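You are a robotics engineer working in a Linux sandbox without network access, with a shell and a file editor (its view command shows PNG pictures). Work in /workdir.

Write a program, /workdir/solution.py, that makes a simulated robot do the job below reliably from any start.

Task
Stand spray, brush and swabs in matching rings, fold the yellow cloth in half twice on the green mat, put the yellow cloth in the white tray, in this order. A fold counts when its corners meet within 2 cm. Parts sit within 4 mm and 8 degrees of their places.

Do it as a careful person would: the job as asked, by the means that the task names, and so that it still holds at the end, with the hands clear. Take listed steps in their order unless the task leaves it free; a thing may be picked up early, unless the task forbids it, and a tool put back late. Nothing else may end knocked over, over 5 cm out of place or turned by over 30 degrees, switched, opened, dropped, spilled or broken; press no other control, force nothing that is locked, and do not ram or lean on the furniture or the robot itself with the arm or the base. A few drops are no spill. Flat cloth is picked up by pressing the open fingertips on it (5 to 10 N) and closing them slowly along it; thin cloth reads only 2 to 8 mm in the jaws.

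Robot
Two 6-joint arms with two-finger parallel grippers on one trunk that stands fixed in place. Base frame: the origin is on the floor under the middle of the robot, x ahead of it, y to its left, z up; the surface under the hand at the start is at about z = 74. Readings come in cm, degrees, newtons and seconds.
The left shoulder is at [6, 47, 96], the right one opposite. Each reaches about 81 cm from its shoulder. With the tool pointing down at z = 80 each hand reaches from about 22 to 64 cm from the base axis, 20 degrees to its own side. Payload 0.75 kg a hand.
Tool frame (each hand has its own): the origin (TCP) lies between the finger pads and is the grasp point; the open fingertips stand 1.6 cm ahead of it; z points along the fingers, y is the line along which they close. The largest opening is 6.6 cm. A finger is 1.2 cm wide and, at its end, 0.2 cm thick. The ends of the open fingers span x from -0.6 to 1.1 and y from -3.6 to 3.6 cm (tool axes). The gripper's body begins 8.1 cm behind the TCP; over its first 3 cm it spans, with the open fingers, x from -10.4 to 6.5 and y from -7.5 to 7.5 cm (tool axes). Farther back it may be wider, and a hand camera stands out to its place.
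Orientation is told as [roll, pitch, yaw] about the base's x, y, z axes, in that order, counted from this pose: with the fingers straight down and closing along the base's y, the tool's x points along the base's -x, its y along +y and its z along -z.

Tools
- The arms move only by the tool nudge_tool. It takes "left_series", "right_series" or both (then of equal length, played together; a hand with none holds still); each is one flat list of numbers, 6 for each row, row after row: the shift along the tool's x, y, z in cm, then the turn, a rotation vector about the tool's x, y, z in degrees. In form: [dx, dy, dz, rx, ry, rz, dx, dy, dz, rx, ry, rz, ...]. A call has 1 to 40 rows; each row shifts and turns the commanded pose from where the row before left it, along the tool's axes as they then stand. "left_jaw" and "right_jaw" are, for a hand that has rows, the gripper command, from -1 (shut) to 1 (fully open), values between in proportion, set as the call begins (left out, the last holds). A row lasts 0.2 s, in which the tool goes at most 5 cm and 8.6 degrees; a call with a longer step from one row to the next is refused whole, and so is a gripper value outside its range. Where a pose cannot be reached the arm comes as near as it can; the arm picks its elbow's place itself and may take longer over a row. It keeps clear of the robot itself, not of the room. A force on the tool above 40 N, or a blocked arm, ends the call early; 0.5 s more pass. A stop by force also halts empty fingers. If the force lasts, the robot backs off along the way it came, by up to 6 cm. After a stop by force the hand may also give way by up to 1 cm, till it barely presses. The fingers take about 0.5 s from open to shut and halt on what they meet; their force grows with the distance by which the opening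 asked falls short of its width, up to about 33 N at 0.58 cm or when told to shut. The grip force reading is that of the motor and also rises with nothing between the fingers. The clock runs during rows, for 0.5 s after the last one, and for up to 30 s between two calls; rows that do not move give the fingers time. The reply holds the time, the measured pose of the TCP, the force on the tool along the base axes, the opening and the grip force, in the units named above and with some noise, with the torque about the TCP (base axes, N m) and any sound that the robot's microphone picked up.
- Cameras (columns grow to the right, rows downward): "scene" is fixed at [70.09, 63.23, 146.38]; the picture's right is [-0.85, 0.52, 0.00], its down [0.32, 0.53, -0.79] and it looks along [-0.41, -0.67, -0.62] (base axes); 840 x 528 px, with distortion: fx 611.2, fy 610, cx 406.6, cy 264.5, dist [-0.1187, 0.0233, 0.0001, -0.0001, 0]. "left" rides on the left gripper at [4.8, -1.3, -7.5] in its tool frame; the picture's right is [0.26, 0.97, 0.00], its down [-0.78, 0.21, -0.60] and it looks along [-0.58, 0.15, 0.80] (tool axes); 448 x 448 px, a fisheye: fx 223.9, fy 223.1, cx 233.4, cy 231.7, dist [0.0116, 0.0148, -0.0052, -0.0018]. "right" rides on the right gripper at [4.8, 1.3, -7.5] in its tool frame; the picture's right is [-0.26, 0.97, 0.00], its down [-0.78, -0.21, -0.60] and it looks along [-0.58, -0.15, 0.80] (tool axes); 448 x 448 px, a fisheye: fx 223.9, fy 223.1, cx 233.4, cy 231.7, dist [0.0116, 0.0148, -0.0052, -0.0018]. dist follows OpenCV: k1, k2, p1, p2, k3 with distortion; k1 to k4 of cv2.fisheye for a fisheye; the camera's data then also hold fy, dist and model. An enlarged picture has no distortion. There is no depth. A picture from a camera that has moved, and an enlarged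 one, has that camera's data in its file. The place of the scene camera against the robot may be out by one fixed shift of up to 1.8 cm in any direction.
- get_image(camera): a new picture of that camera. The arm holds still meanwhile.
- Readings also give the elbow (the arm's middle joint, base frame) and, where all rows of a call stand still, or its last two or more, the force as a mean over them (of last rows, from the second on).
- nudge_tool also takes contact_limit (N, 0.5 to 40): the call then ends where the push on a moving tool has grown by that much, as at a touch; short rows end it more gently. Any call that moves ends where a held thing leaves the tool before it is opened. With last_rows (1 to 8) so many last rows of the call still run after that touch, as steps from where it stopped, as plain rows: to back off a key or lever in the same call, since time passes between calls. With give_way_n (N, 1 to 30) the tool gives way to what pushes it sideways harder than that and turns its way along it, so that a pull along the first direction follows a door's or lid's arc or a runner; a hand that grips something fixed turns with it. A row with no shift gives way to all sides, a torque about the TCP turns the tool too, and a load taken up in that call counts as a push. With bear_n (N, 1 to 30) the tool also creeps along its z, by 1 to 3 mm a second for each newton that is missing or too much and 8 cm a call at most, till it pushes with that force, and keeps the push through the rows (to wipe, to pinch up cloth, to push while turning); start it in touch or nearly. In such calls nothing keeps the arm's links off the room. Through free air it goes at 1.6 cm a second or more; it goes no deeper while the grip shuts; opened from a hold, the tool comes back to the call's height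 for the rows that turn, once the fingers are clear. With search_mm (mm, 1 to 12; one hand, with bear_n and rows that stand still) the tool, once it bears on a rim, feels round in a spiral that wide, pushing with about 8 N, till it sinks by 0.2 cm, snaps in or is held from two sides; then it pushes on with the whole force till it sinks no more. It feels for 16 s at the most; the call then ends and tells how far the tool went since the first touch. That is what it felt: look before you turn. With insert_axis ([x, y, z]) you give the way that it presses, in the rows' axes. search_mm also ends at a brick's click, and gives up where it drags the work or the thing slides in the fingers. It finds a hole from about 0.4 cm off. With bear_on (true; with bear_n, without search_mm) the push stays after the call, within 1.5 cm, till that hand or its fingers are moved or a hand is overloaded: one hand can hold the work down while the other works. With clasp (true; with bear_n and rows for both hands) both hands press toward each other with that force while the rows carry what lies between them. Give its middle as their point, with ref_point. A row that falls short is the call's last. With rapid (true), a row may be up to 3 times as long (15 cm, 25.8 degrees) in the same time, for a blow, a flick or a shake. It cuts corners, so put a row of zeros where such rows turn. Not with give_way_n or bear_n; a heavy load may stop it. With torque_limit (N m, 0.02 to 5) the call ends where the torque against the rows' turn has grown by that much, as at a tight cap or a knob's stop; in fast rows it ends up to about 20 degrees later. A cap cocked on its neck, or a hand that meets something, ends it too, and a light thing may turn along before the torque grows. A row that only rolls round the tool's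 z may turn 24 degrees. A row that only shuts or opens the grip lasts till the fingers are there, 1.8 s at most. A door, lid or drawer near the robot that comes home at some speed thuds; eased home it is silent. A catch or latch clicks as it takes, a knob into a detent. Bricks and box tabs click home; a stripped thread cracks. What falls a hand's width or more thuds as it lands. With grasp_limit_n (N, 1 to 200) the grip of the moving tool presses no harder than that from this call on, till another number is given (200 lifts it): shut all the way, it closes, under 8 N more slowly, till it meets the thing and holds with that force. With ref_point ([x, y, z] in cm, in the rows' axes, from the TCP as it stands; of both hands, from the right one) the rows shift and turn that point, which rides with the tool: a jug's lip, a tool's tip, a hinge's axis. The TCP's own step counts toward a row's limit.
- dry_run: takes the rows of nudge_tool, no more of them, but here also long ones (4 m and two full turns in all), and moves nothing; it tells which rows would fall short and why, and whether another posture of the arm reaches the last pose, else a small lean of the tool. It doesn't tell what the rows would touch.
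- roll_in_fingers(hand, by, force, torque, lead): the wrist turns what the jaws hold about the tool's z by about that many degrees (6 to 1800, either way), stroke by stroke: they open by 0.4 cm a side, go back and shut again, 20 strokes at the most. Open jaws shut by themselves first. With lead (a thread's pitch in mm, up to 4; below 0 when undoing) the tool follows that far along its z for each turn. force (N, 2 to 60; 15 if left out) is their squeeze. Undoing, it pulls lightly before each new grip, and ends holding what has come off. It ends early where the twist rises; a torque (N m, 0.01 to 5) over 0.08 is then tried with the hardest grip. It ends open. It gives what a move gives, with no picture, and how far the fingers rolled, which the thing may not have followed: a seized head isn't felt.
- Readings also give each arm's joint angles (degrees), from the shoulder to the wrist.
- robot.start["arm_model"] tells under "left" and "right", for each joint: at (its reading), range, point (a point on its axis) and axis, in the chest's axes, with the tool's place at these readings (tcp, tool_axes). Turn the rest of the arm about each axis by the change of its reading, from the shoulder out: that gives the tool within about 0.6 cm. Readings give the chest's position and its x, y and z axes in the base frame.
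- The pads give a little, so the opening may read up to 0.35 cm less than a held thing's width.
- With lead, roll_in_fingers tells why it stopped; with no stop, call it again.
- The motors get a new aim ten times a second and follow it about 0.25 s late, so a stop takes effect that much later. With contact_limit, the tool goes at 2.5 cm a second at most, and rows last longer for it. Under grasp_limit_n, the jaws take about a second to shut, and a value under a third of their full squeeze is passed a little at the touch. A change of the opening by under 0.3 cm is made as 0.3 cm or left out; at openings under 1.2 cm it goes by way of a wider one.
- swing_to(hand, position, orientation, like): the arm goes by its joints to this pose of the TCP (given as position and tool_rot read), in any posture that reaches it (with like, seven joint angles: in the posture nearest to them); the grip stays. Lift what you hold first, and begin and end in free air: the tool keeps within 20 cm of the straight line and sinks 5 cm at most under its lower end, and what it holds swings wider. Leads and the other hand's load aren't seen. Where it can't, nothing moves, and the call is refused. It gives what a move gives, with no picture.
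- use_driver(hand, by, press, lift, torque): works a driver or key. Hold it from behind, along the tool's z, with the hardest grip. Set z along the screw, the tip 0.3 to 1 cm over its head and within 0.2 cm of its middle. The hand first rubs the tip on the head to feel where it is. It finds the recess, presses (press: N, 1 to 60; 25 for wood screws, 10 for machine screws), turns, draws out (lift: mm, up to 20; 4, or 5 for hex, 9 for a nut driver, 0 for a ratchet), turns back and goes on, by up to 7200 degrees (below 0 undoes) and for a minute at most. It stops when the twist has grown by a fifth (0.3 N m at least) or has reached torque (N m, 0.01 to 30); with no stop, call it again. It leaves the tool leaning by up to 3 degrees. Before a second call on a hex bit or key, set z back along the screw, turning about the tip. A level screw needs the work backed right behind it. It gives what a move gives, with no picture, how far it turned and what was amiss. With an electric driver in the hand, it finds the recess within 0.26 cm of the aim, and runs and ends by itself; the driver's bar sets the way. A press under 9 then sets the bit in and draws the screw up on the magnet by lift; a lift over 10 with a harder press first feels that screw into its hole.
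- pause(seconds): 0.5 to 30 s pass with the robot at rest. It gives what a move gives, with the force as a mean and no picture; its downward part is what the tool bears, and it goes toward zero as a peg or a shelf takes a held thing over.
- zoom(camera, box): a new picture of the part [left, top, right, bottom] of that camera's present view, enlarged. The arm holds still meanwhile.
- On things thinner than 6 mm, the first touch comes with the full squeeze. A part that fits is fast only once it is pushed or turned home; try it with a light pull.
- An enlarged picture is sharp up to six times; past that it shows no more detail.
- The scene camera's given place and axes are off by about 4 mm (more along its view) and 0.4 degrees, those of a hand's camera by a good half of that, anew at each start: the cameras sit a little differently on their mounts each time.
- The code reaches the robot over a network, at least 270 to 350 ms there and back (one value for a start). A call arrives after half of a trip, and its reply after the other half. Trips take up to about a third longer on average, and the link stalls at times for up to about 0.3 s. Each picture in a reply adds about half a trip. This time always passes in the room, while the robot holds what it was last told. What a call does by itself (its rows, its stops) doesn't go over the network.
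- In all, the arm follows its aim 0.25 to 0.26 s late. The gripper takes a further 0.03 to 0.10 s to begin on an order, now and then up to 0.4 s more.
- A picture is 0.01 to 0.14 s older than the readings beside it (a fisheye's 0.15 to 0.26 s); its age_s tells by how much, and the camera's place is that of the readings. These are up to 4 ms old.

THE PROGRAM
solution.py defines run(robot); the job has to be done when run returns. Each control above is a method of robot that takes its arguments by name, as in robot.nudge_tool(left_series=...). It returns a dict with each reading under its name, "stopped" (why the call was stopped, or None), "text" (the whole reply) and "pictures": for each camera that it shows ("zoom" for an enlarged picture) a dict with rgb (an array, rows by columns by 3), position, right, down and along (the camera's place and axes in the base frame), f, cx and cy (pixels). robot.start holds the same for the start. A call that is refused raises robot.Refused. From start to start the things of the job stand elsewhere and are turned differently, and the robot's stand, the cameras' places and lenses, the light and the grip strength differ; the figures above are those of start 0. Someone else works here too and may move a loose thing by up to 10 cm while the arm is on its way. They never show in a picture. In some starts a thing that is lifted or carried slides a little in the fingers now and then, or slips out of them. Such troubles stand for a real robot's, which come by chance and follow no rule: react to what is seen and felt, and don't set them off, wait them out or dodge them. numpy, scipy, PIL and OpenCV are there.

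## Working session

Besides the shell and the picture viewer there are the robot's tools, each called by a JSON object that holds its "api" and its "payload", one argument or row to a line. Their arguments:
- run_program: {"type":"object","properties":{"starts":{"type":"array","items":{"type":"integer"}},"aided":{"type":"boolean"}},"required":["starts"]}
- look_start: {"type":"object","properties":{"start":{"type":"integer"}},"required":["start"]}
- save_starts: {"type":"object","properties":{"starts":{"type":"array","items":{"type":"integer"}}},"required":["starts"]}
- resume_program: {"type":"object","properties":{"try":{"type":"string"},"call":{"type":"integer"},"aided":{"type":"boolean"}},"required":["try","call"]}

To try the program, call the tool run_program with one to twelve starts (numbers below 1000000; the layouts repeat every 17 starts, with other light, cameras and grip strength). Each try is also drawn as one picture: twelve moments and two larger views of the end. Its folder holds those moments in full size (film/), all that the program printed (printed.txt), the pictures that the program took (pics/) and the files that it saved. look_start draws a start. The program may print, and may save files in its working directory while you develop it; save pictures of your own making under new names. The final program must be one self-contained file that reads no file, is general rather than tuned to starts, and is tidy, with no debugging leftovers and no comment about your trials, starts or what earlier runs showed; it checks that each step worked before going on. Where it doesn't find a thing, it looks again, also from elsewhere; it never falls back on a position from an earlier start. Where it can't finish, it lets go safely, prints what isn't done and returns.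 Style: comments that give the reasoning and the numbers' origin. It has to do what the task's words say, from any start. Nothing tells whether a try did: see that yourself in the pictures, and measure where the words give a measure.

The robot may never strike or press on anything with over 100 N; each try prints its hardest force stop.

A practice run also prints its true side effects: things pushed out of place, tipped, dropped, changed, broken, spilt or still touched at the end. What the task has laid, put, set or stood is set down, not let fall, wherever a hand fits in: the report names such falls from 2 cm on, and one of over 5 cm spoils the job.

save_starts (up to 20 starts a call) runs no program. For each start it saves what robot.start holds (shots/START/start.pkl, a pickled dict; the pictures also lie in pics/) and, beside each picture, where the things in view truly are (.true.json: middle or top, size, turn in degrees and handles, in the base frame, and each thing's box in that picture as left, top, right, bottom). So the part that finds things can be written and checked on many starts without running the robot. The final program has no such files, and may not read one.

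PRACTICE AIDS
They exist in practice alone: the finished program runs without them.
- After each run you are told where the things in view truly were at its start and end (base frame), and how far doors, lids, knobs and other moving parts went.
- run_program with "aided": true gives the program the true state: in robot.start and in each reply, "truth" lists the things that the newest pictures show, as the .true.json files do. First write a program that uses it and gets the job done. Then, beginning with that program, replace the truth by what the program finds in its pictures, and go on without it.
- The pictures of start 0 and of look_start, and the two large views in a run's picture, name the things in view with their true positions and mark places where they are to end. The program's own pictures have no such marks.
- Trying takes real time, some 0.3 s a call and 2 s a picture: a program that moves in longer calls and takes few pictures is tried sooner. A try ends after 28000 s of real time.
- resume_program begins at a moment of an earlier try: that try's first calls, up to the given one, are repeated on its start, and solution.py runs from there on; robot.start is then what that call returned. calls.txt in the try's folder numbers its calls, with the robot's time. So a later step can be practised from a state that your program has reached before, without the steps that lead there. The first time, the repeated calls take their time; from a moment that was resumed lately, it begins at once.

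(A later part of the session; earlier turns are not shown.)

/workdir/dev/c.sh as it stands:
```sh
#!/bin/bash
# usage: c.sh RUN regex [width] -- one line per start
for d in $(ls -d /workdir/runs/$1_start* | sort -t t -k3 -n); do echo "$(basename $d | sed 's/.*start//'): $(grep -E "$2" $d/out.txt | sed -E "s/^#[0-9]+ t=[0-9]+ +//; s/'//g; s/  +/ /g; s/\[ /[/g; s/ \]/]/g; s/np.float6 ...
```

View /tmp/m.png

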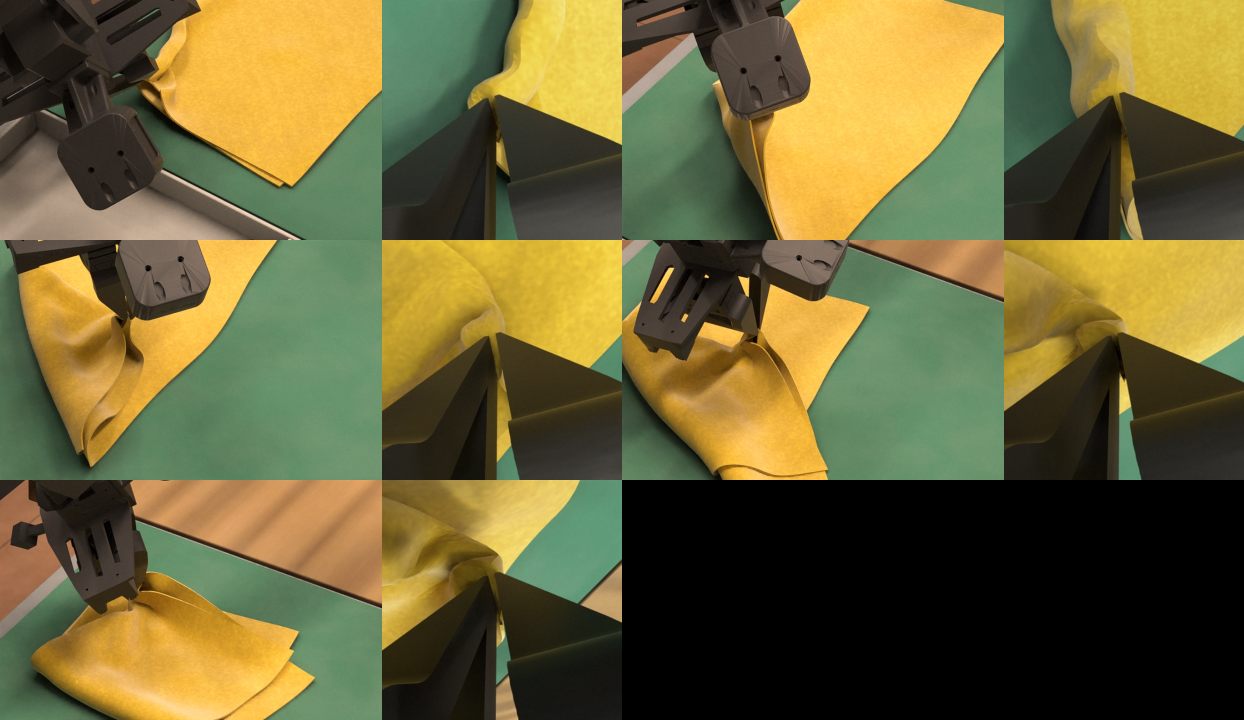

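```bash
cd /workdir/src; wc -l *.py; cat b.sh c.sh mk.sh; cat a_base.py dbg.py b_rig.py
```

```text
   169 a_base.py
   243 b_rig.py
   110 c_mat.py
   292 d_solids.py
    61 dbg.py
   143 e_bench.py
   244 f_items.py
   295 g_cloth.py
   359 h_fold.py
   191 x_all.py
    23 x_look.py
    29 x_nip.py
    35 x_shear.py
   156 x_swing.py
    13 z_cloth.py
    12 z_items.py
    30 z_main.py
  2405 total
#!/bin/bash
cd /workdir/src; ./mk.sh b_rig.py c_mat.py d_solids.py e_bench.py f_items.py g_cloth.py h_fold.py z_main.py; python3 -c "import ast;ast.parse(open('/workdir/solution.py').read());print('ok')"; python3 -m pyflakes ../solution.py 2>&1 | head
#!/bin/bash
cd /workdir/src; ./mk.sh b_rig.py c_mat.py d_solids.py e_bench.py f_items.py g_cloth.py h_fold.py z_cloth.py
#!/bin/bash
cd /workdir/src; cat a_base.py dbg.py "$@" > ../solution.py; python3 -m py_compile ../solution.py && date
import copy
import re

import cv2
import numpy as np
from scipy.spatial import cKDTree
from scipy.spatial.transform import Rotation

# Lengths are in cm and angles in degrees throughout. A pose is a pair (point, 3 x 3 axes).
UP = np.array([0.0, 0.0, 1.0])
FINGERS_DOWN = np.diag([-1.0, 1.0, -1.0])   # the tool's axes at roll = pitch = yaw = 0
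TABLE = 74.0                                # the world's heights are counted from the table top
MAT_TOP, MAT_SIZE = TABLE + 0.2, 41.6       # measured on the mat


class Trouble(Exception):
    """A step could not be finished; the message says which."""


# ---------------------------------------------------------------- geometry

def unit(v):
    return v / (np.linalg.norm(v, axis=-1, keepdims=True) + 1e-12)


def length(v):
    return np.linalg.norm(v, axis=-1)


def turn(vector):
    return Rotation.from_rotvec(vector, degrees=True).as_matrix()


def turn_vector(matrix):
    return Rotation.from_matrix(matrix).as_rotvec(degrees=True)


def turn_between(a, b):
    """The shortest turn that takes direction a to direction b."""
    return turn(unit(np.cross(a, b)) * np.degrees(np.arccos(np.clip(unit(a) @ unit(b), -1, 1))))


def across(axis, toward):
    """The direction square to an axis that lies nearest to another direction."""
    return unit(toward - (toward @ axis) * axis)


def heading(angle):
    return np.array([np.cos(np.radians(angle)), np.sin(np.radians(angle)), 0.0])


def bearing(v):
    return np.degrees(np.arctan2(v[1], v[0]))


def wrap(angle):
    return (angle + 180) % 360 - 180


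def at_height(point, z):
    return np.array([point[0], point[1], z], float)


def tool_axes(yaw, lean=0.0, toward=None):
    """Fingers down, turned by yaw, their tips then leant toward a bearing (the yaw if none is given)."""
    toward = yaw if toward is None else toward
    return turn(heading(toward - 90) * lean) @ turn(UP * yaw) @ FINGERS_DOWN


def blend(a, b, share):
    """The pose that lies a share of the way from pose a to pose b."""
    return a[0] + share * (b[0] - a[0]), turn(share * turn_vector(b[1] @ a[1].T)) @ a[1]


# ---------------------------------------------------------------- cameras

class View:
    """A picture with its camera model. `blocked` marks pixels that show the camera's own hand."""

    def __init__(self, picture):
        self.rgb = picture["rgb"]
        self.eye = np.array(picture["position"], float)
        axes = np.array([picture["right"], picture["down"], picture["along"]], float).T
        self.axes = Rotation.from_matrix(axes).as_matrix()
        self.f = np.array([picture["f"], picture.get("fy", picture["f"])], float)
        self.centre = np.array([picture["cx"], picture["cy"]], float)
        self.fisheye = picture.get("model") == "fisheye"
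        self.dist = np.array(picture.get("dist", [0.0] * 5), float)
        self.size = np.array(self.rgb.shape[1::-1])
        self.blocked = np.zeros(self.rgb.shape[:2], np.uint8)
        self.smooth = cv2.GaussianBlur(self.rgb.astype(np.float32), (0, 0), 0.7)

    def moved(self, shift, rotation, about):
        view = copy.copy(self)
        view.eye = about + rotation @ (self.eye - about) + shift
        view.axes = rotation @ self.axes
        return view

    def _stretch(self, r):
        """The lens model's radial factor (OpenCV's; the tangential terms are under 0.1 px)."""
        k, r2 = self.dist, r * r
        if self.fisheye:
            return 1 + r2 * (k[0] + r2 * (k[1] + r2 * (k[2] + r2 * k[3])))
        return 1 + r2 * (k[0] + r2 * k[1])

    def project(self, points):
        local = (np.asarray(points) - self.eye) @ self.axes
        side = length(local[..., :2]) + 1e-9
        angle = np.arctan2(side, local[..., 2])
        # Angles far outside the field of view are capped, where the lens polynomial would fold back.
        r = np.minimum(angle, 1.6) if self.fisheye else np.tan(np.minimum(angle, 1.0))
        return local[..., :2] * (r * self._stretch(r) / side)[..., None] * self.f + self.centre

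    def rays(self, pixels):
        xy = (np.asarray(pixels, float) - self.centre) / self.f
        r = seen = length(xy) + 1e-9
        for _ in range(8):
            r = seen / self._stretch(r)
        angle = r if self.fisheye else np.arctan(r)
        local = np.concatenate([xy * (np.sin(angle) / seen)[..., None], np.cos(angle)[..., None]], -1)
        return local @ self.axes.T

    def on_level(self, pixels, z):
        rays = self.rays(pixels)
        return self.eye + rays * ((z - self.eye[2]) / np.minimum(rays[..., 2], -1e-3))[..., None]

    def sample(self, image, pixels):
        """Bilinear samples of an image, of this picture's size, at pixels of any shape."""
        flat = np.asarray(pixels, np.float32).reshape(-1, 2)
        # remap wants a map of under 32767 pixels a side, so the list is folded into rows.
        rows = np.resize(flat, (len(flat) // 256 + 1, 256, 2)) if len(flat) else np.zeros((1, 256, 2), np.float32)
        values = cv2.remap(np.asarray(image, np.float32), rows[..., 0], rows[..., 1], cv2.INTER_LINEAR)
        return values.reshape(rows.shape[0] * 256, -1)[:len(flat)].reshape(pixels.shape[:-1] + image.shape[2:])

    def shows(self, points):
        pixels = self.project(points)
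        inside = ((pixels > 3) & (pixels < self.size - 4)).all(-1)
        column, row = np.moveaxis(np.clip(pixels, 0, self.size - 1).astype(int), -1, 0)
        return inside & (self.blocked[row, column] == 0)

    def block(self, points, margin=0):
        """Mark the convex hull of some points as hidden, on a copy of the mask."""
        hull = cv2.convexHull(np.clip(self.project(points), -3000, 3000).astype(np.int32))
        self.blocked = cv2.fillConvexPoly(self.blocked.copy(), hull, 1)
        if margin:
            cv2.polylines(self.blocked, [hull], True, 1, 2 * int(margin))

    def colours(self, points):
        """The colours seen at some points, with the grain smoothed."""
        return self.sample(self.smooth, self.project(points))


def hsv(rgb):
    values = np.asarray(rgb, np.float32).reshape(-1, 1, 3) / 255
    return np.moveaxis((cv2.cvtColor(values, cv2.COLOR_RGB2HSV) if len(values) else values).reshape(rgb.shape), -1, 0)


def is_green(rgb):
    """The mat has hue 137 to 162 and saturation 0.3 to 0.45; the table's saturation is under 0.18."""
    hue, saturation, value = hsv(rgb)
    return (hue > 115) & (hue < 180) & (saturation > 0.22) & (value > 0.22)


def is_yellow(rgb):
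    """The cloth has hue 42 to 61 and saturation 0.45 to 0.76; wood lies under hue 38."""
    hue, saturation, value = hsv(rgb)
    return (hue > 38) & (hue < 75) & (saturation > 0.3) & (value > 0.4)


import os as _os, re as _re, pickle as _pickle
from PIL import Image as _Image
np.set_printoptions(precision=2, suppress=True, linewidth=200)
_m = _re.findall(r'start(\d+)', _os.getcwd())
START = int(_m[0]) if _m else -1
VAR = START // 17
class _Log:
    def __init__(s): s.f = open('out.txt', 'w') if _m else None; s.calls = []; s.n = 0; s.pics = []; s.truth = {}; s.clock = 0; s.ims = []
    def wrap(s, robot):
        log = s
        class W:
            def __getattr__(w, k):
                a = getattr(robot, k)
                if k in ('start', 'Refused'): return a
                def f(**kw):
                    r = a(**kw); log.n += 1; log.clock = r.get('clock', log.clock); log.see(r); return r
                return f
        s.see(robot.start); return W()
    def see(s, r):
        for t in r.get('truth') or []: s.truth[t['name'] + ('_top' if 'top' in t else '')] = t
    def call(s, rig, aims, reply, options):
        s.calls.append(dict(n=s.n, opt=dict(options), stopped=reply['stopped'], clock=reply['clock'], **{h.name: dict(aim=h.aim, read=h.read, joints=reply[h.name + '_joint angles'], slack=h.slack, moved=h in aims, gap=h.opening, F=reply[h.name + '_wrist_force']) for h in rig.hands}))
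        extra = [l for l in reply['text'].split('\n') if l and not _re.match('(clock|left_|right_|chest|left joints|right joints|truth)', l)]
        extra = [l for l in extra if "stops so far" not in l]
        if extra or reply["stopped"]: P('   text:', reply['stopped'], extra)
    def picture(s, rig, hand, view):
        s.pics.append(dict(n=s.n, cam=hand.name if hand else 'scene', off=(hand.shift, hand.rotation, hand.read[0]) if hand else rig.scene_error, pose=hand.pose if hand else None, gap=hand.opening if hand else None))
    drawing = False
    def edges(s, view, points, seen, good, first):
        if first: s.e = []
        s.e.append((view, points, seen, good))
    def draw(s, H):
        s.cov = np.linalg.inv(H)
        if not s.drawing: return
        last = s.e[-len(s.e) // 7:]
        for view in {id(e[0]): e[0] for e in last}.values():
            U = np.concatenate([view.project(e[1]) for e in last if e[0] is view]); S = np.concatenate([e[2] for e in last if e[0] is view]); G = np.concatenate([e[3] for e in last if e[0] is view])
            if not S.any(): continue
            a = np.maximum(U[S].min(0) - 15, 0).astype(int); b = np.minimum(U[S].max(0) + 15, view.size).astype(int); z = 300 / max(b - a)
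            m = cv2.resize(view.rgb[a[1]:b[1], a[0]:b[0]], None, fx=z, fy=z, interpolation=cv2.INTER_CUBIC)
            for u, sn, g in zip(U, S, G): cv2.circle(m, tuple(((u - a + .5) * z).astype(int).tolist()), 1, (0, 255, 0) if g else (255, 0, 255) if sn else (255, 255, 0), -1)
            s.k = getattr(s, 'k', 0) + 1; cv2.putText(m, str(s.n), (2, 12), 0, .45, (255, 255, 0)); s.image(m, '%03d' % s.k)
    def keep(s, tag, *views, **extra):
        if _m: _pickle.dump(dict(views=[{k: v for k, v in w.__dict__.items() if k != 'smooth'} for w in views], truth=s.truth.get('yellow cloth'), **extra), open(f'keep_{s.n:03d}_{tag}.pkl', 'wb'))
    def save(s):
        _pickle.dump(dict(calls=s.calls, pics=s.pics), open('log.pkl', 'wb'))
    def image(s, m, tag=''):
        if _m: _Image.fromarray(m).save(f'dbg_{s.n:03d}_{tag}.png')
        else: s.ims.append(m)
LOG = _Log()
def P(*a): print(f'#{LOG.n} t={LOG.clock:.0f}', *a, file=LOG.f, flush=True)
def SHOW(tag, *hands):
    for h in hands:
        p, R = h.pose; P(tag, h.name[0], p, Rotation.from_matrix(R @ FINGERS_DOWN).as_euler('xyz', degrees=True).round(1), 'gap', h.opening, 'lag', h.aim[0] - h.read[0], 'F', LOG.calls[-1][h.name]['F'])
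def TRUE(name):
    t = LOG.truth.get(name); return None if t is None else (t.get('own_corners') or (t.get('centre'), t.get('tilt')))

def SHOWMISS(poses):
    P('  miss', *[x for h, p in poses.items() for x in (h.name[0], p[0] - h.pose[0], turn_vector(p[1] @ h.pose[1].T).round(1))])
NAMES = dict(spray='screen spray', brush='dust brush', swabs='swab tube')

# ---------------------------------------------------------------- the robot

FULL_OPENING = 6.6
TIP = 1.6            # the fingertips stand this far ahead of the TCP
# Friction lets each joint rest anywhere within so many degrees of its aim (measured with small steps).
DEAD_BAND = np.array([0.14, 1.05, 0.42, 0.12, 0.23, 0.12])
SAG = 0.033          # degrees that the shoulder hangs lower for each further cm of reach (measured)


def finger_corners(opening, side):
    """Corners of one finger in the tool frame: a wedge that widens from its tip to 5.2 by 2.7 cm."""
    levels = ((TIP, 0.6, 0.0, 0.3), (-3.5, 2.7, 0.0, 2.7), (-8.1, 2.3, 0.0, 2.7))
    return np.array([[x, side * (opening / 2 + y), z]
                     for z, half, *faces in levels for x in (-half, half) for y in faces])


class Hand:
    """One hand: its readings, its arm's geometry, and how far it truly lies from where it is read.

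    The true pose differs from the read one by a shift and a turn about the TCP that change only slowly
    with the posture, so they are kept from one look of the hand's camera to the next.
    """

    def __init__(self, name, start):
        self.name = name
        self.side = 1 if name == "left" else -1
        model = start["arm_model"][name]
        chain = np.array([model["point"][k] for k in (1, 3, 5)] + [model["tcp"]], float)
        self.shoulder = start["chest position"] + chain[0] @ start["chest axes"]
        self.upper_arm, self.forearm, self.wrist_to_tcp = length(np.diff(chain, axis=0))
        self.shift, self.rotation = np.zeros(3), np.eye(3)
        self.slack = np.zeros(6)   # where each joint's aim lies in its dead band
        self.first_posture = list(start[name + "_joint angles"])
        self.note(start)
        self.anchor()

    def note(self, reply):
        angles = Rotation.from_euler("xyz", reply[self.name + "_tool_rot"], degrees=True)
        self.read = np.array(reply[self.name + "_position"], float), angles.as_matrix() @ FINGERS_DOWN
        self.opening = reply[self.name + "_finger_gap"]

    @property
    def pose(self):
        return self.read[0] + self.shift, self.rotation @ self.read[1]

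    def as_read(self, pose):
        return pose[0] - self.shift, self.rotation.T @ pose[1]

    def correct(self, shift, rotation):
        self.shift, self.rotation = self.shift + shift, rotation @ self.rotation

    def elbow_and_wrist(self, read):
        wrist = read[0] - self.wrist_to_tcp * read[1][:, 2]
        span = wrist - self.shoulder
        along = (length(span) + (self.upper_arm ** 2 - self.forearm ** 2) / length(span)) / 2
        rise = np.sqrt(max(self.upper_arm ** 2 - along ** 2, 4.0))
        return self.shoulder + along * unit(span) + rise * across(unit(span), UP), wrist

    def stretch(self, pose):
        """How far the wrist lies beyond the arm's full length."""
        return length(self.elbow_and_wrist(self.as_read(pose))[1] - self.shoulder) - self.upper_arm - self.forearm

    def shoulder_is_free(self, pose):
        """The shoulder's range ends with the upper arm 8.8 degrees above level."""
        return unit(self.elbow_and_wrist(self.as_read(pose))[0] - self.shoulder)[2] > np.sin(np.radians(10))

    def roll(self, pose):
        """How far the last joint is turned from its middle."""
        read = self.as_read(pose)
        elbow, wrist = self.elbow_and_wrist(read)
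        _, closing, fingers = read[1].T
        upright = wrap(bearing(wrist - self.shoulder) - bearing(closing) + 90)
        hinge = np.cross(wrist - elbow, fingers)
        return upright + wrap(np.degrees(np.arctan2(np.cross(hinge, closing) @ fingers, hinge @ closing)) - upright)

    def within_reach(self, pose, pivot=np.zeros(3)):
        """A pose, leant about a point of the tool away from the shoulder as far as reach asks for."""
        point, hinge = pose[0] + pose[1] @ pivot, heading(bearing(pose[0] - self.shoulder) - 90)
        for lean in range(60):
            axes = turn(hinge * lean) @ pose[1]
            leant = point - axes @ pivot, axes
            if self.stretch(leant) < -2.0 and self.shoulder_is_free(leant):
                break
        return leant

    def reaches(self, pose):
        """Whether the arm takes a pose with something to spare at each of its limits."""
        read = self.as_read(pose)
        elbow, wrist = self.elbow_and_wrist(read)
        return (self.stretch(pose) < -1.2 and self.shoulder_is_free(pose)
                and unit(wrist - elbow) @ read[1][:, 2] < np.cos(np.radians(20))   # a straight wrist spins the forearm
                and abs(self.roll(pose)) < 169)                                    # the last joint ends at 175

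    def jacobian(self, read):
        """How the tool shifts and turns for one degree of each of the six joints."""
        elbow, wrist = self.elbow_and_wrist(read)
        hinge, forearm, tool = unit(np.cross(UP, wrist - self.shoulder)), unit(wrist - elbow), read[1][:, 2]
        axes = np.array([UP, hinge, hinge, forearm, unit(np.cross(forearm, tool)), tool])
        pivots = np.array([self.shoulder, self.shoulder, elbow, wrist, wrist, wrist])
        return np.c_[np.radians(np.cross(axes, read[0] - pivots)), axes].T

    def joint_steps(self, start, end):
        """The joints' steps between two near poses (damped, for a stretched arm)."""
        jacobian = self.jacobian(end)
        step = np.r_[end[0] - start[0], turn_vector(end[1] @ start[1].T)]
        return np.linalg.solve(jacobian.T @ jacobian + 1e-4 * np.eye(6), jacobian.T @ step)

    def aim_for(self, read):
        """The command under which the arm, with its present slack, rests at a pose."""
        lag = self.slack.copy()
        lag[1] -= SAG * (length((read[0] - self.shoulder)[:2]) - 30)
        step = self.jacobian(read) @ lag
        return read[0] + step[:3], turn(step[3:]) @ read[1]

    def lead(self, start, end):
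        """The command for a short step: each joint that has to move is aimed across its dead band first."""
        # The factor lets a step of a tenth of the band ask for all of it, yet ignores the readings' noise.
        self.slack = np.clip(self.slack + 20 * self.joint_steps(start, end), -DEAD_BAND, DEAD_BAND)
        return self.aim_for(end)

    def anchor(self):
        """Count further steps from where the hand has got to."""
        self.goal, self.aim = self.read, self.aim_for(self.read)


def steps_between(starts, ends, step, angle):
    """Several hands' moves, cut into as many equal steps as the longest needs."""
    count = max(max(length(b[0] - a[0]) / step, length(turn_vector(b[1] @ a[1].T)) / angle, 1)
                for a, b in zip(starts, ends))
    count = int(np.ceil(count))
    return [[blend(a, b, (k + 1) / count) for a, b in zip(starts, ends)] for k in range(count)]


class Rig:
    """The robot's controls, in true poses."""

    def __init__(self, robot):
        self.robot = robot
        self.left, self.right = self.hands = Hand("left", robot.start), Hand("right", robot.start)
        self.scene_error = np.zeros(3), np.eye(3)

    def play(self, hands, stages, jaws=None, hold=0, **options):
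        """Lead the commanded poses through stages (one pose a hand). Returns why it was stopped, or None."""
        aims = [[hand.aim for hand in hands]]
        for stage in stages:
            aims += steps_between(aims[-1], stage, 4.9, 8.4)   # the limits of a row
        aims += aims[-1:] * hold
        rows = np.array([[np.r_[(b[0] - a[0]) @ a[1], turn_vector(a[1].T @ b[1])] for a, b in zip(*pair)]
                         for pair in zip(aims, aims[1:])]).round(4)
        for hand, opening in (jaws or {}).items():
            options[hand.name + "_jaw"] = float(np.clip(2 * opening / FULL_OPENING - 1, -1, 1))
        for first in range(0, len(rows), 40):
            series = {hand.name + "_series": rows[first:first + 40, k].ravel().tolist() for k, hand in enumerate(hands)}
            reply = self.robot.nudge_tool(**series, **options)
            for hand in self.hands:
                hand.note(reply)
            # A row that is out of reach is the call's last, and a stop makes the measured pose the commanded one.
            short = re.search(r"as far as the arm can: row (\d+)", reply["text"])
            for hand, aim in zip(hands, aims[min(first + (int(short[1]) if short else 40), len(rows))]):
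                hand.aim = aim
                if reply["stopped"]:
                    hand.goal, hand.aim, hand.slack = hand.read, hand.read, np.zeros(6)
            LOG.call(self, hands, reply, options)  # dbg
            if short or reply["stopped"]:
                break
        return reply["stopped"]

    def move(self, paths, step=3.0, pressing=False, **options):
        """Take hands through lists of true poses, `step` cm to a row of 0.2 s.

        With `pressing`, what a hand falls short is kept as a push, and the next move goes on from the goal.
        """
        hands = list(paths)
        last, stages = [hand.goal for hand in hands], []
        for poses in zip(*paths.values()):
            for reads in steps_between(last, [hand.as_read(pose) for hand, pose in zip(hands, poses)], step, 6.5):
                stages.append([hand.lead(a, b) for hand, a, b in zip(hands, last, reads)])
                last = reads
        for hand, goal in zip(hands, last):
            hand.goal = goal
        stopped = self.play(hands, stages, **options)
        if not (pressing or stopped):
            for hand in hands:
                hand.anchor()
        return stopped

    def stay(self, hands, rows, **options):
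        return self.play(hands, [[hand.aim for hand in hands]], hold=rows - 1, **options)

    def push(self, shifts, rows, **options):
        """Shift the commands of hands that touch something, so that they keep their push."""
        self.play(list(shifts), [[(hand.aim[0] + shift * (k + 1) / rows, hand.aim[1]) for hand, shift in shifts.items()]
                                 for k in range(rows)], **options)

    def ease(self, hands):
        """Take a push back without moving."""
        for hand in hands:
            hand.goal = hand.read
        self.move({hand: [hand.pose] for hand in hands}, hold=1)

    def unwind(self, hand, pose):
        """Go to a pose by the joints, into the posture of the start: for an arm that has run into its limits."""
        point, axes = hand.as_read(pose)
        angles = Rotation.from_matrix(axes @ FINGERS_DOWN).as_euler("xyz", degrees=True)
        hand.note(self.robot.swing_to(hand=hand.name, position=point.tolist(), orientation=angles.tolist(),
                                      like=hand.first_posture))
        hand.goal, hand.aim, hand.slack = hand.read, hand.read, np.zeros(6)

    def look(self, hand=None, box=None):
        """A picture from a hand's camera or the scene camera, whole or enlarged, in its true place."""
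        camera = hand.name if hand else "scene"
        if box is None:
            view = View(self.robot.get_image(camera=camera)["pictures"][camera])
        else:
            view = View(self.robot.zoom(camera=camera, box=box)["pictures"]["zoom"])
        LOG.picture(self, hand, view)  # dbg
        if hand is None:
            return view.moved(*self.scene_error, view.eye)
        view = view.moved(hand.shift, hand.rotation, hand.read[0])
        point, axes = hand.pose
        for side in (1, -1):
            corners = finger_corners(hand.opening, side)
            # Points along all chords, since a fisheye bends the finger's edges.
            chords = corners[:, None, None] + np.linspace(0, 1, 5)[:, None] * (corners - corners[:, None])[:, :, None]
            chords = chords.reshape(-1, 3)
            view.block(point + chords[chords[:, 2] > -6] @ axes.T, margin=0.02 * view.f[0])
        if view.fisheye:
            pixels = np.dstack(np.meshgrid(*map(np.arange, view.size)))
            # The lens shows 61 degrees to each side, and the gripper's body fills what looks backward.
            rays = view.rays(pixels)
            view.blocked |= (rays @ view.axes[:, 2] < np.cos(np.radians(61))) | (rays @ axes[:, 2] < 0.1)
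        return view

    def enlarge(self, hand, whole, points, margin):
        """An enlarged picture of some points, with a margin in cm; `whole` is the camera's present view."""
        pixels = whole.project(points)
        middle = (pixels.min(0) + pixels.max(0)) / 2
        half = np.ptp(pixels, axis=0) / 2 + margin * whole.f / length(np.mean(points, 0) - whole.eye)
        half = whole.size * np.clip((half / whole.size).max(), 1 / 12, 1 / 3)   # sharp up to six times
        middle = np.clip(middle, half, whole.size - half)
        return self.look(hand, [int(x) for x in np.r_[middle - half, middle + half]])
```

```bash
cd /workdir/src; cat g_cloth.py
```

```text
# ---------------------------------------------------------------- seeing the cloth

LAYER = 0.2   # the cloth's thickness


def level(vector):
    return at_height(vector, 0)


def is_cloth(view, points):
    """Red against blue tells the cloth (0.28 and more) from mat and tray (under 0.05), also in the shade."""
    red, _, blue = np.moveaxis(view.colours(points), -1, 0)
    return (red - blue) / (red + blue + 20) > 0.13


def cloth_outline(views, mat, z):
    """The outline of what is yellow in some view and green in none; None if the mat has no more than a scrap of it."""
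    step, half = 0.2, 36
    grid = table_grid(mat.middle, half, step) + UP * (z - TABLE)
    on_mat, side = mat.holds(grid), round(len(grid) ** 0.5)
    yellow, green = np.zeros((2, len(grid)), bool)
    for view in views:
        colours, shown = view.colours(grid), view.shows(grid)
        hue, found = hsv(colours)[0], is_yellow(colours) & shown
        if (found & on_mat).any():
            # A colour cast can lift the wooden top beside the table to hue 44, but it stays 10 under the cloth.
            yellow |= found & (hue > min(np.median(hue[found & on_mat]) - 9, 46))
        green |= is_green(colours) & shown
    area = (yellow & ~green).reshape(side, side).astype(np.uint8)
    # The rim of that top may pass for yellow too, but only in strips under 2 cm wide.
    area &= cv2.dilate(cv2.morphologyEx(area, cv2.MORPH_OPEN, np.ones((11, 11))), np.ones((7, 7)))
    area = cv2.morphologyEx(area, cv2.MORPH_OPEN, np.ones((3, 3)))
    LOG.image(np.dstack([area * 255, yellow.reshape(side, side) * np.uint8(255), green.reshape(side, side) * np.uint8(100)]).transpose(1, 0, 2)[::-1, ::-1].copy(), 'map')  # dbg
    patches = cv2.connectedComponents(area)[1]
    sizes = np.bincount(patches.ravel(), on_mat & (area.ravel() > 0)) * step ** 2
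    if sizes.max() < 80:
        return None
    patch = (patches == np.argmax(sizes)).astype(np.uint8)
    contour = cv2.findContours(patch, cv2.RETR_EXTERNAL, cv2.CHAIN_APPROX_NONE)[0][0]
    return grid.reshape(side, side, 3)[contour[:, 0, 1], contour[:, 0, 0]]


class Sheet:
    """The cloth as it lies, open or folded: a four-sided figure.

    Its corners are counted from the near left one: near left, near right, far right, far left.
    """

    def __init__(self, outline):
        self.outline = outline
        yaw = (cv2.minAreaRect(outline[:, :2].astype(np.float32))[2] + 45) % 90 - 45
        self.away, self.left = heading(yaw), heading(yaw + 90)
        self.normals = [(a * self.away, b * self.left) for a, b in ((-1, 1), (-1, -1), (1, -1), (1, 1))]
        self.corners = np.array([outline[np.argmax(outline @ (a + b))] for a, b in self.normals])
        self.middle = self.corners.mean(0)
        self.size = np.array([np.ptp(outline @ self.away), np.ptp(outline @ self.left)])

    def rim(self, point, out):
        """Where the outline is crossed, going out from a point."""
        offsets = self.outline - point
        beside = np.abs(offsets @ np.cross(UP, out))
        return point + out * (offsets @ out)[beside < beside.min() + 0.8].max()


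def rim_in(view, guess, out, reach):
    """Where the cloth's outline crosses the line through a guess; None if it doesn't show there."""
    steps = np.arange(-reach, reach, 0.05)
    lines = guess + np.linspace(-1.5, 1.5, 13)[:, None, None] * np.cross(UP, out) + steps[:, None] * out
    ends = np.argmin(is_cloth(view, lines), 1)
    seen = (ends > 0) & view.shows(lines[np.arange(len(ends)), ends] + 0.2 * out)
    return guess + out * np.median(steps[ends[seen]]) if seen.sum() > 2 else None


def outermost(view, guess, out, reach):
    """The point of the cloth near a guess that lies farthest in a direction; None if its end doesn't show."""
    points = table_grid(guess, reach, 0.05) + UP * (guess[2] - TABLE)
    side = round(len(points) ** 0.5)
    cloth = cv2.morphologyEx(is_cloth(view, points).reshape(side, side).astype(np.uint8), cv2.MORPH_OPEN, np.ones((4, 4)))
    if not cloth.any():
        return None
    # The floor beyond the table's edge is reddish too: only the patch that lies farthest inward is the cloth.
    patches = cv2.connectedComponents(cloth)[1].ravel()
    points = points[patches == patches[np.argmin(np.where(patches, points @ out, np.inf))]]
    point = points[np.argmax(points @ out)]
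    return point if np.abs(point - guess).max() < reach - 0.15 and view.shows(point + 0.2 * unit(out)) else None


def tips_error(view, pose):
    """How far the shut fingertips, dark on the cloth, lie aside from where a hand's camera is told they are."""
    aside, ahead = np.arange(-1, 1.01, 0.02), np.arange(1.6, -0.4, -0.02)
    light = view.colours(pose[0] + np.stack(np.broadcast_arrays(ahead, aside[:, None], TIP), -1) @ pose[1].T).sum(-1)
    free = (light > 0.4 * (light.max() + light.min())).sum(1)
    return pose[1][:, 1] * np.clip(aside[free <= free.min() + 5].mean(), -0.5, 0.5)


def edge_marks(view, guess, out, along):
    """A map round a guess, and on it marks over 0 where an edge that faces `out` runs for 2.5 cm up to the point.

    An edge on the layer under it shows as a thin shadow, 5 % darker or more; the nap varies by 2 %.
    """
    steps = np.arange(-7.5, 5, 0.05)
    grid = guess + steps[:, None, None] * out + steps[:, None] * along
    light = np.log(view.colours(grid)[..., :2].sum(-1) + 20)
    cloth = is_cloth(view, grid) & view.shows(grid) & view.shows(grid + 0.5 * (out + along))
    before, earlier = np.roll(light, 4, 0), np.roll(light, 8, 0)
    fall = np.clip(before - light - np.maximum(earlier - before, 0), -0.03, 0.05) * np.roll(cloth, 4, 0)
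    # Lines of 50 steps, at slants of up to 16 degrees.
    lines = [cv2.line(np.zeros((31, 51), np.float32), (48, 15), (0, 15 + rise), 1) for rise in range(-14, 15)]
    marks = np.max([cv2.filter2D(fall.astype(np.float32), -1, line / line.sum(), anchor=(50, 15)) for line in lines], 0)
    marks[:10] = marks[:, :50] = 0   # here the rolls and the lines leave the map
    return grid, marks - 0.028


def top_corner(view, guess, a, b):
    """The corner of the top layer, where edges that face a and b meet within 5 cm of a guess; or None.

    The top layer hides all that lies within its corner. So it is the innermost of the corners whose two edges
    run on inward past all the others; a lower corner that peeps out at one side has an edge that ends at it.
    """
    grid, side = edge_marks(view, guess, a, b)
    lip = edge_marks(view, guess, b, a)[1].T
    marks = np.minimum(side, lip)
    count, labels = cv2.connectedComponents((marks > 0).astype(np.uint8))
    # A true corner's mark reaches 0.02; specks of the nap stay under 0.004.
    corners = [np.average(np.argwhere(labels == k), 0, marks[labels == k]).round().astype(int)
               for k in range(1, count) if marks[labels == k].max() > 0.005]
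    if not corners:
        return None
    row, column = np.min(corners, 0)
    whole = [(i, j) for i, j in corners if min(side[i - 8:i + 9, column].max(), lip[row, j - 8:j + 9].max()) > 0]
    return grid[tuple(min(whole or corners, key=sum))]


# ---------------------------------------------------------------- touching the cloth

def smooth_step(x):
    x = np.clip(x, 0, 1)
    return x * x * (3 - 2 * x)


class Touch:
    """A hand's stance on the cloth: one fingertip on `spot`, the other toward `out` from it.

    A positive roll lowers the outer fingertip. Of the two yaws that close along `out`, the nearer to `yaw`
    is taken. Both tips must touch, so the tool may lean only in the plane of its pads: by the first of
    `leans`, away from its shoulder, that the arm can take.
    """

    def __init__(self, hand, spot, out, yaw, roll=0.0, leans=range(0, 41, 2)):
        self.hand, self.spot, self.out, self.roll = hand, spot, out, roll
        self.yaw = min((bearing(out) + 90, bearing(out) - 90), key=lambda choice: abs(wrap(choice - yaw)))
        outward = 1 if abs(wrap(self.yaw - bearing(spot - hand.shoulder))) < 90 else -1
        for self.lean in outward * np.r_[leans, leans[0]]:
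            self.axes = self.rolled(roll)
            self.tip = np.array([np.clip(0.06 * self.lean, -0.6, 0.6), 0, TIP])   # leaning, a tip stands on its corner
            # The soft joints make 8 N from a command about 4 cm under the surface, so that must be in reach too.
            if all(hand.reaches(self.pose(spot + UP * height, self.axes)) for height in (-4.5, 5)):
                break

    def rolled(self, roll, share=0.0):
        """The tool's axes at a roll, with a share of the lean taken out."""
        return turn(np.cross(UP, self.out) * roll) @ tool_axes(self.yaw, self.lean * (1 - share))

    def pose(self, point, axes):
        return point - axes @ self.tip, axes

    def within_reach(self, point, axes):
        return self.hand.within_reach(self.pose(point, axes), self.tip)

    def middle(self, opening):
        """Where the middle between the tips belongs at an opening: the inner one on its spot, neither in the mat."""
        rise, run = opening * np.sin(np.radians(self.roll)), opening * np.cos(np.radians(self.roll))
        return at_height(self.spot + self.out * run / 2, max(self.spot[2], MAT_TOP + rise) - rise / 2)

    @property
    def point(self):
        """The middle between the fingertips."""
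        return self.hand.pose[0] + self.hand.pose[1] @ self.tip

    @property
    def holds(self):
        """Cloth in the jaws reads 0.17 or more, empty jaws read 0."""
        return self.hand.opening > 0.12


def hands_of(touches):
    return [touch.hand for touch in touches]


def jaws_of(touches, opening):
    return {touch.hand: opening for touch in touches}


def bearing_down(touches, force):
    """The options of a call that presses straight down, however the tools lean."""
    return {"bear_n": force, "insert_axis": unit(sum(-UP @ t.hand.pose[1] for t in touches)).round(3).tolist()}


class Fingers:
    """The small movements of which all work on the cloth is made, for one hand or for both at once."""

    def __init__(self, bench):
        self.bench, self.rig = bench, bench.rig

    def hover(self, touches, opening, height=4.5, shut=False):
        """Bring hands over their spots, and let their cameras tell where they truly are."""
        self.bench.travel({t.hand: t.pose(t.middle(opening) + UP * height, t.axes) for t in touches},
                          jaws=jaws_of(touches, 0 if shut else opening))
        return [self.bench.locate(t.hand) for t in touches]

    def press(self, touches, opening, force):
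        """Set the fingertips down. Where they stop tells the hand's height better than its camera did."""
        self.rig.move({t.hand: [t.pose(t.middle(opening) + UP * height, t.axes) for height in (2.5, -0.2)]
                       for t in touches}, step=0.6, pressing=True, jaws=jaws_of(touches, opening))
        self.rig.stay(hands_of(touches), 7, **bearing_down(touches, force))
        for t in touches:
            miss = t.point - t.middle(opening)
            P('  touch', t.hand.name, t.lean, miss, LOG.calls[-1][t.hand.name]['F'])  # dbg
            if abs(miss[2]) < 1.2:   # farther off, it isn't the flat cloth that has stopped them
                t.hand.correct(-UP * (miss[2] + 0.07), np.eye(3))   # the cloth gives a little
            t.spot = t.spot + level(miss)
            t.miss = miss @ t.out  # dbg

    def gather(self, touches, force):
        """Shut slowly while pressing, so that the cloth rises between the fingers."""
        for _ in range(3):   # the call may end early, when the ridge gives way in the jaws
            if not self.rig.stay(hands_of(touches), 14, jaws=jaws_of(touches, 0), grasp_limit_n=7.9,
                                 **bearing_down(touches, force)):
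                break
        self.rig.stay(hands_of(touches), 3, jaws=jaws_of(touches, 0), grasp_limit_n=200)

    def sweep(self, touches, opening, force):
        """Shut by small steps while the hands follow, so that the inner fingers stay put."""
        for step in [*np.arange(opening - 0.7, 1.15, -0.7), 0]:   # the gripper takes no finer steps under 1.2
            self.rig.push({t.hand: at_height(t.middle(step) - t.point, (t.middle(step) - t.middle(opening))[2])
                           for t in touches}, 2, jaws=jaws_of(touches, step), grasp_limit_n=200,
                          **bearing_down(touches, force))
            opening = step
        self.rig.stay(hands_of(touches), 3, jaws=jaws_of(touches, 0))

    def drag(self, strokes, z):
        """Slide the top layer with shut fingers, by a (spot, shift) for each hand; the layers under it stay."""
        touches = []
        for hand, (spot, shift) in strokes.items():
            spot, radial = at_height(spot, z), bearing(spot - hand.shoulder)
            for lean in range(0, 41, 5):
                t = Touch(hand, spot, heading(radial + 90), radial, leans=range(lean, 45, 2))
                if (hand.reaches(t.pose(spot + shift - UP * 4.5, t.axes)) and
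                        min(clearance(t.pose(p, t.axes), 0, self.bench.obstacles()) for p in (spot, spot + shift)) > 2):
                    break
            touches.append(t)
        self.hover(touches, 0)
        self.press(touches, 0, 4)
        goals = {t: t.point + strokes[t.hand][1] for t in touches}
        for _ in range(3):   # friction keeps a hand up to 0.5 cm behind its command
            rest = {t.hand: level(goal - t.point) for t, goal in goals.items()}
            most = max(rest[hand] @ unit(shift) for hand, (_, shift) in strokes.items())
            if most < 0.15:
                break
            self.rig.push(rest, int(most / 0.5) + 1, **bearing_down(touches, 4))
            P('  dragged', *[(t.point - goals[t])[:2].round(1) for t in touches])  # dbg
        for t in touches:
            t.spot = t.point
        self.lift(touches, 3)

    def lift(self, touches, height):
        """Pressing has crept the command down by an unknown length, so it is taken back until the tips rise."""
        for _ in range(5):
            for t in touches:
                t.hand.goal = t.hand.read
            self.rig.move({t.hand: [raised(t.hand.pose, max(height, 1.0))] for t in touches}, step=1.0)
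            touches = [t for t in touches if t.point[2] < t.spot[2] + height / 3]
            if not touches:
                break

    def follow(self, touches, place, shares, step=1.2):
        """Lead the fingertips along place(touch, share) = (point, axes)."""
        return self.rig.move({t.hand: [t.within_reach(*place(t, share)) for share in shares] for t in touches},
                             step=step, hold=1)

    def shift(self, touches, offset, step=1.0, **options):
        self.rig.move({t.hand: [t.within_reach(t.point + offset, t.hand.pose[1])] for t in touches}, step=step, **options)

    def let_go(self, touches, opening=2.5):
        self.rig.stay(hands_of(touches), 3, jaws=jaws_of(touches, opening))
        self.shift(touches, UP * 6)

    def put_down(self):
        """Lower any cloth that is still in the fingers, and let go of it."""
        touches = [Touch(hand, hand.pose[0], heading(0), 0) for hand in self.rig.hands if 0.12 < hand.opening < 1.0]
        if touches:
            self.shift(touches, UP * min(TRAY_RIM + 0.5 - min(t.point[2] for t in touches), 0))
            self.let_go(touches)
```

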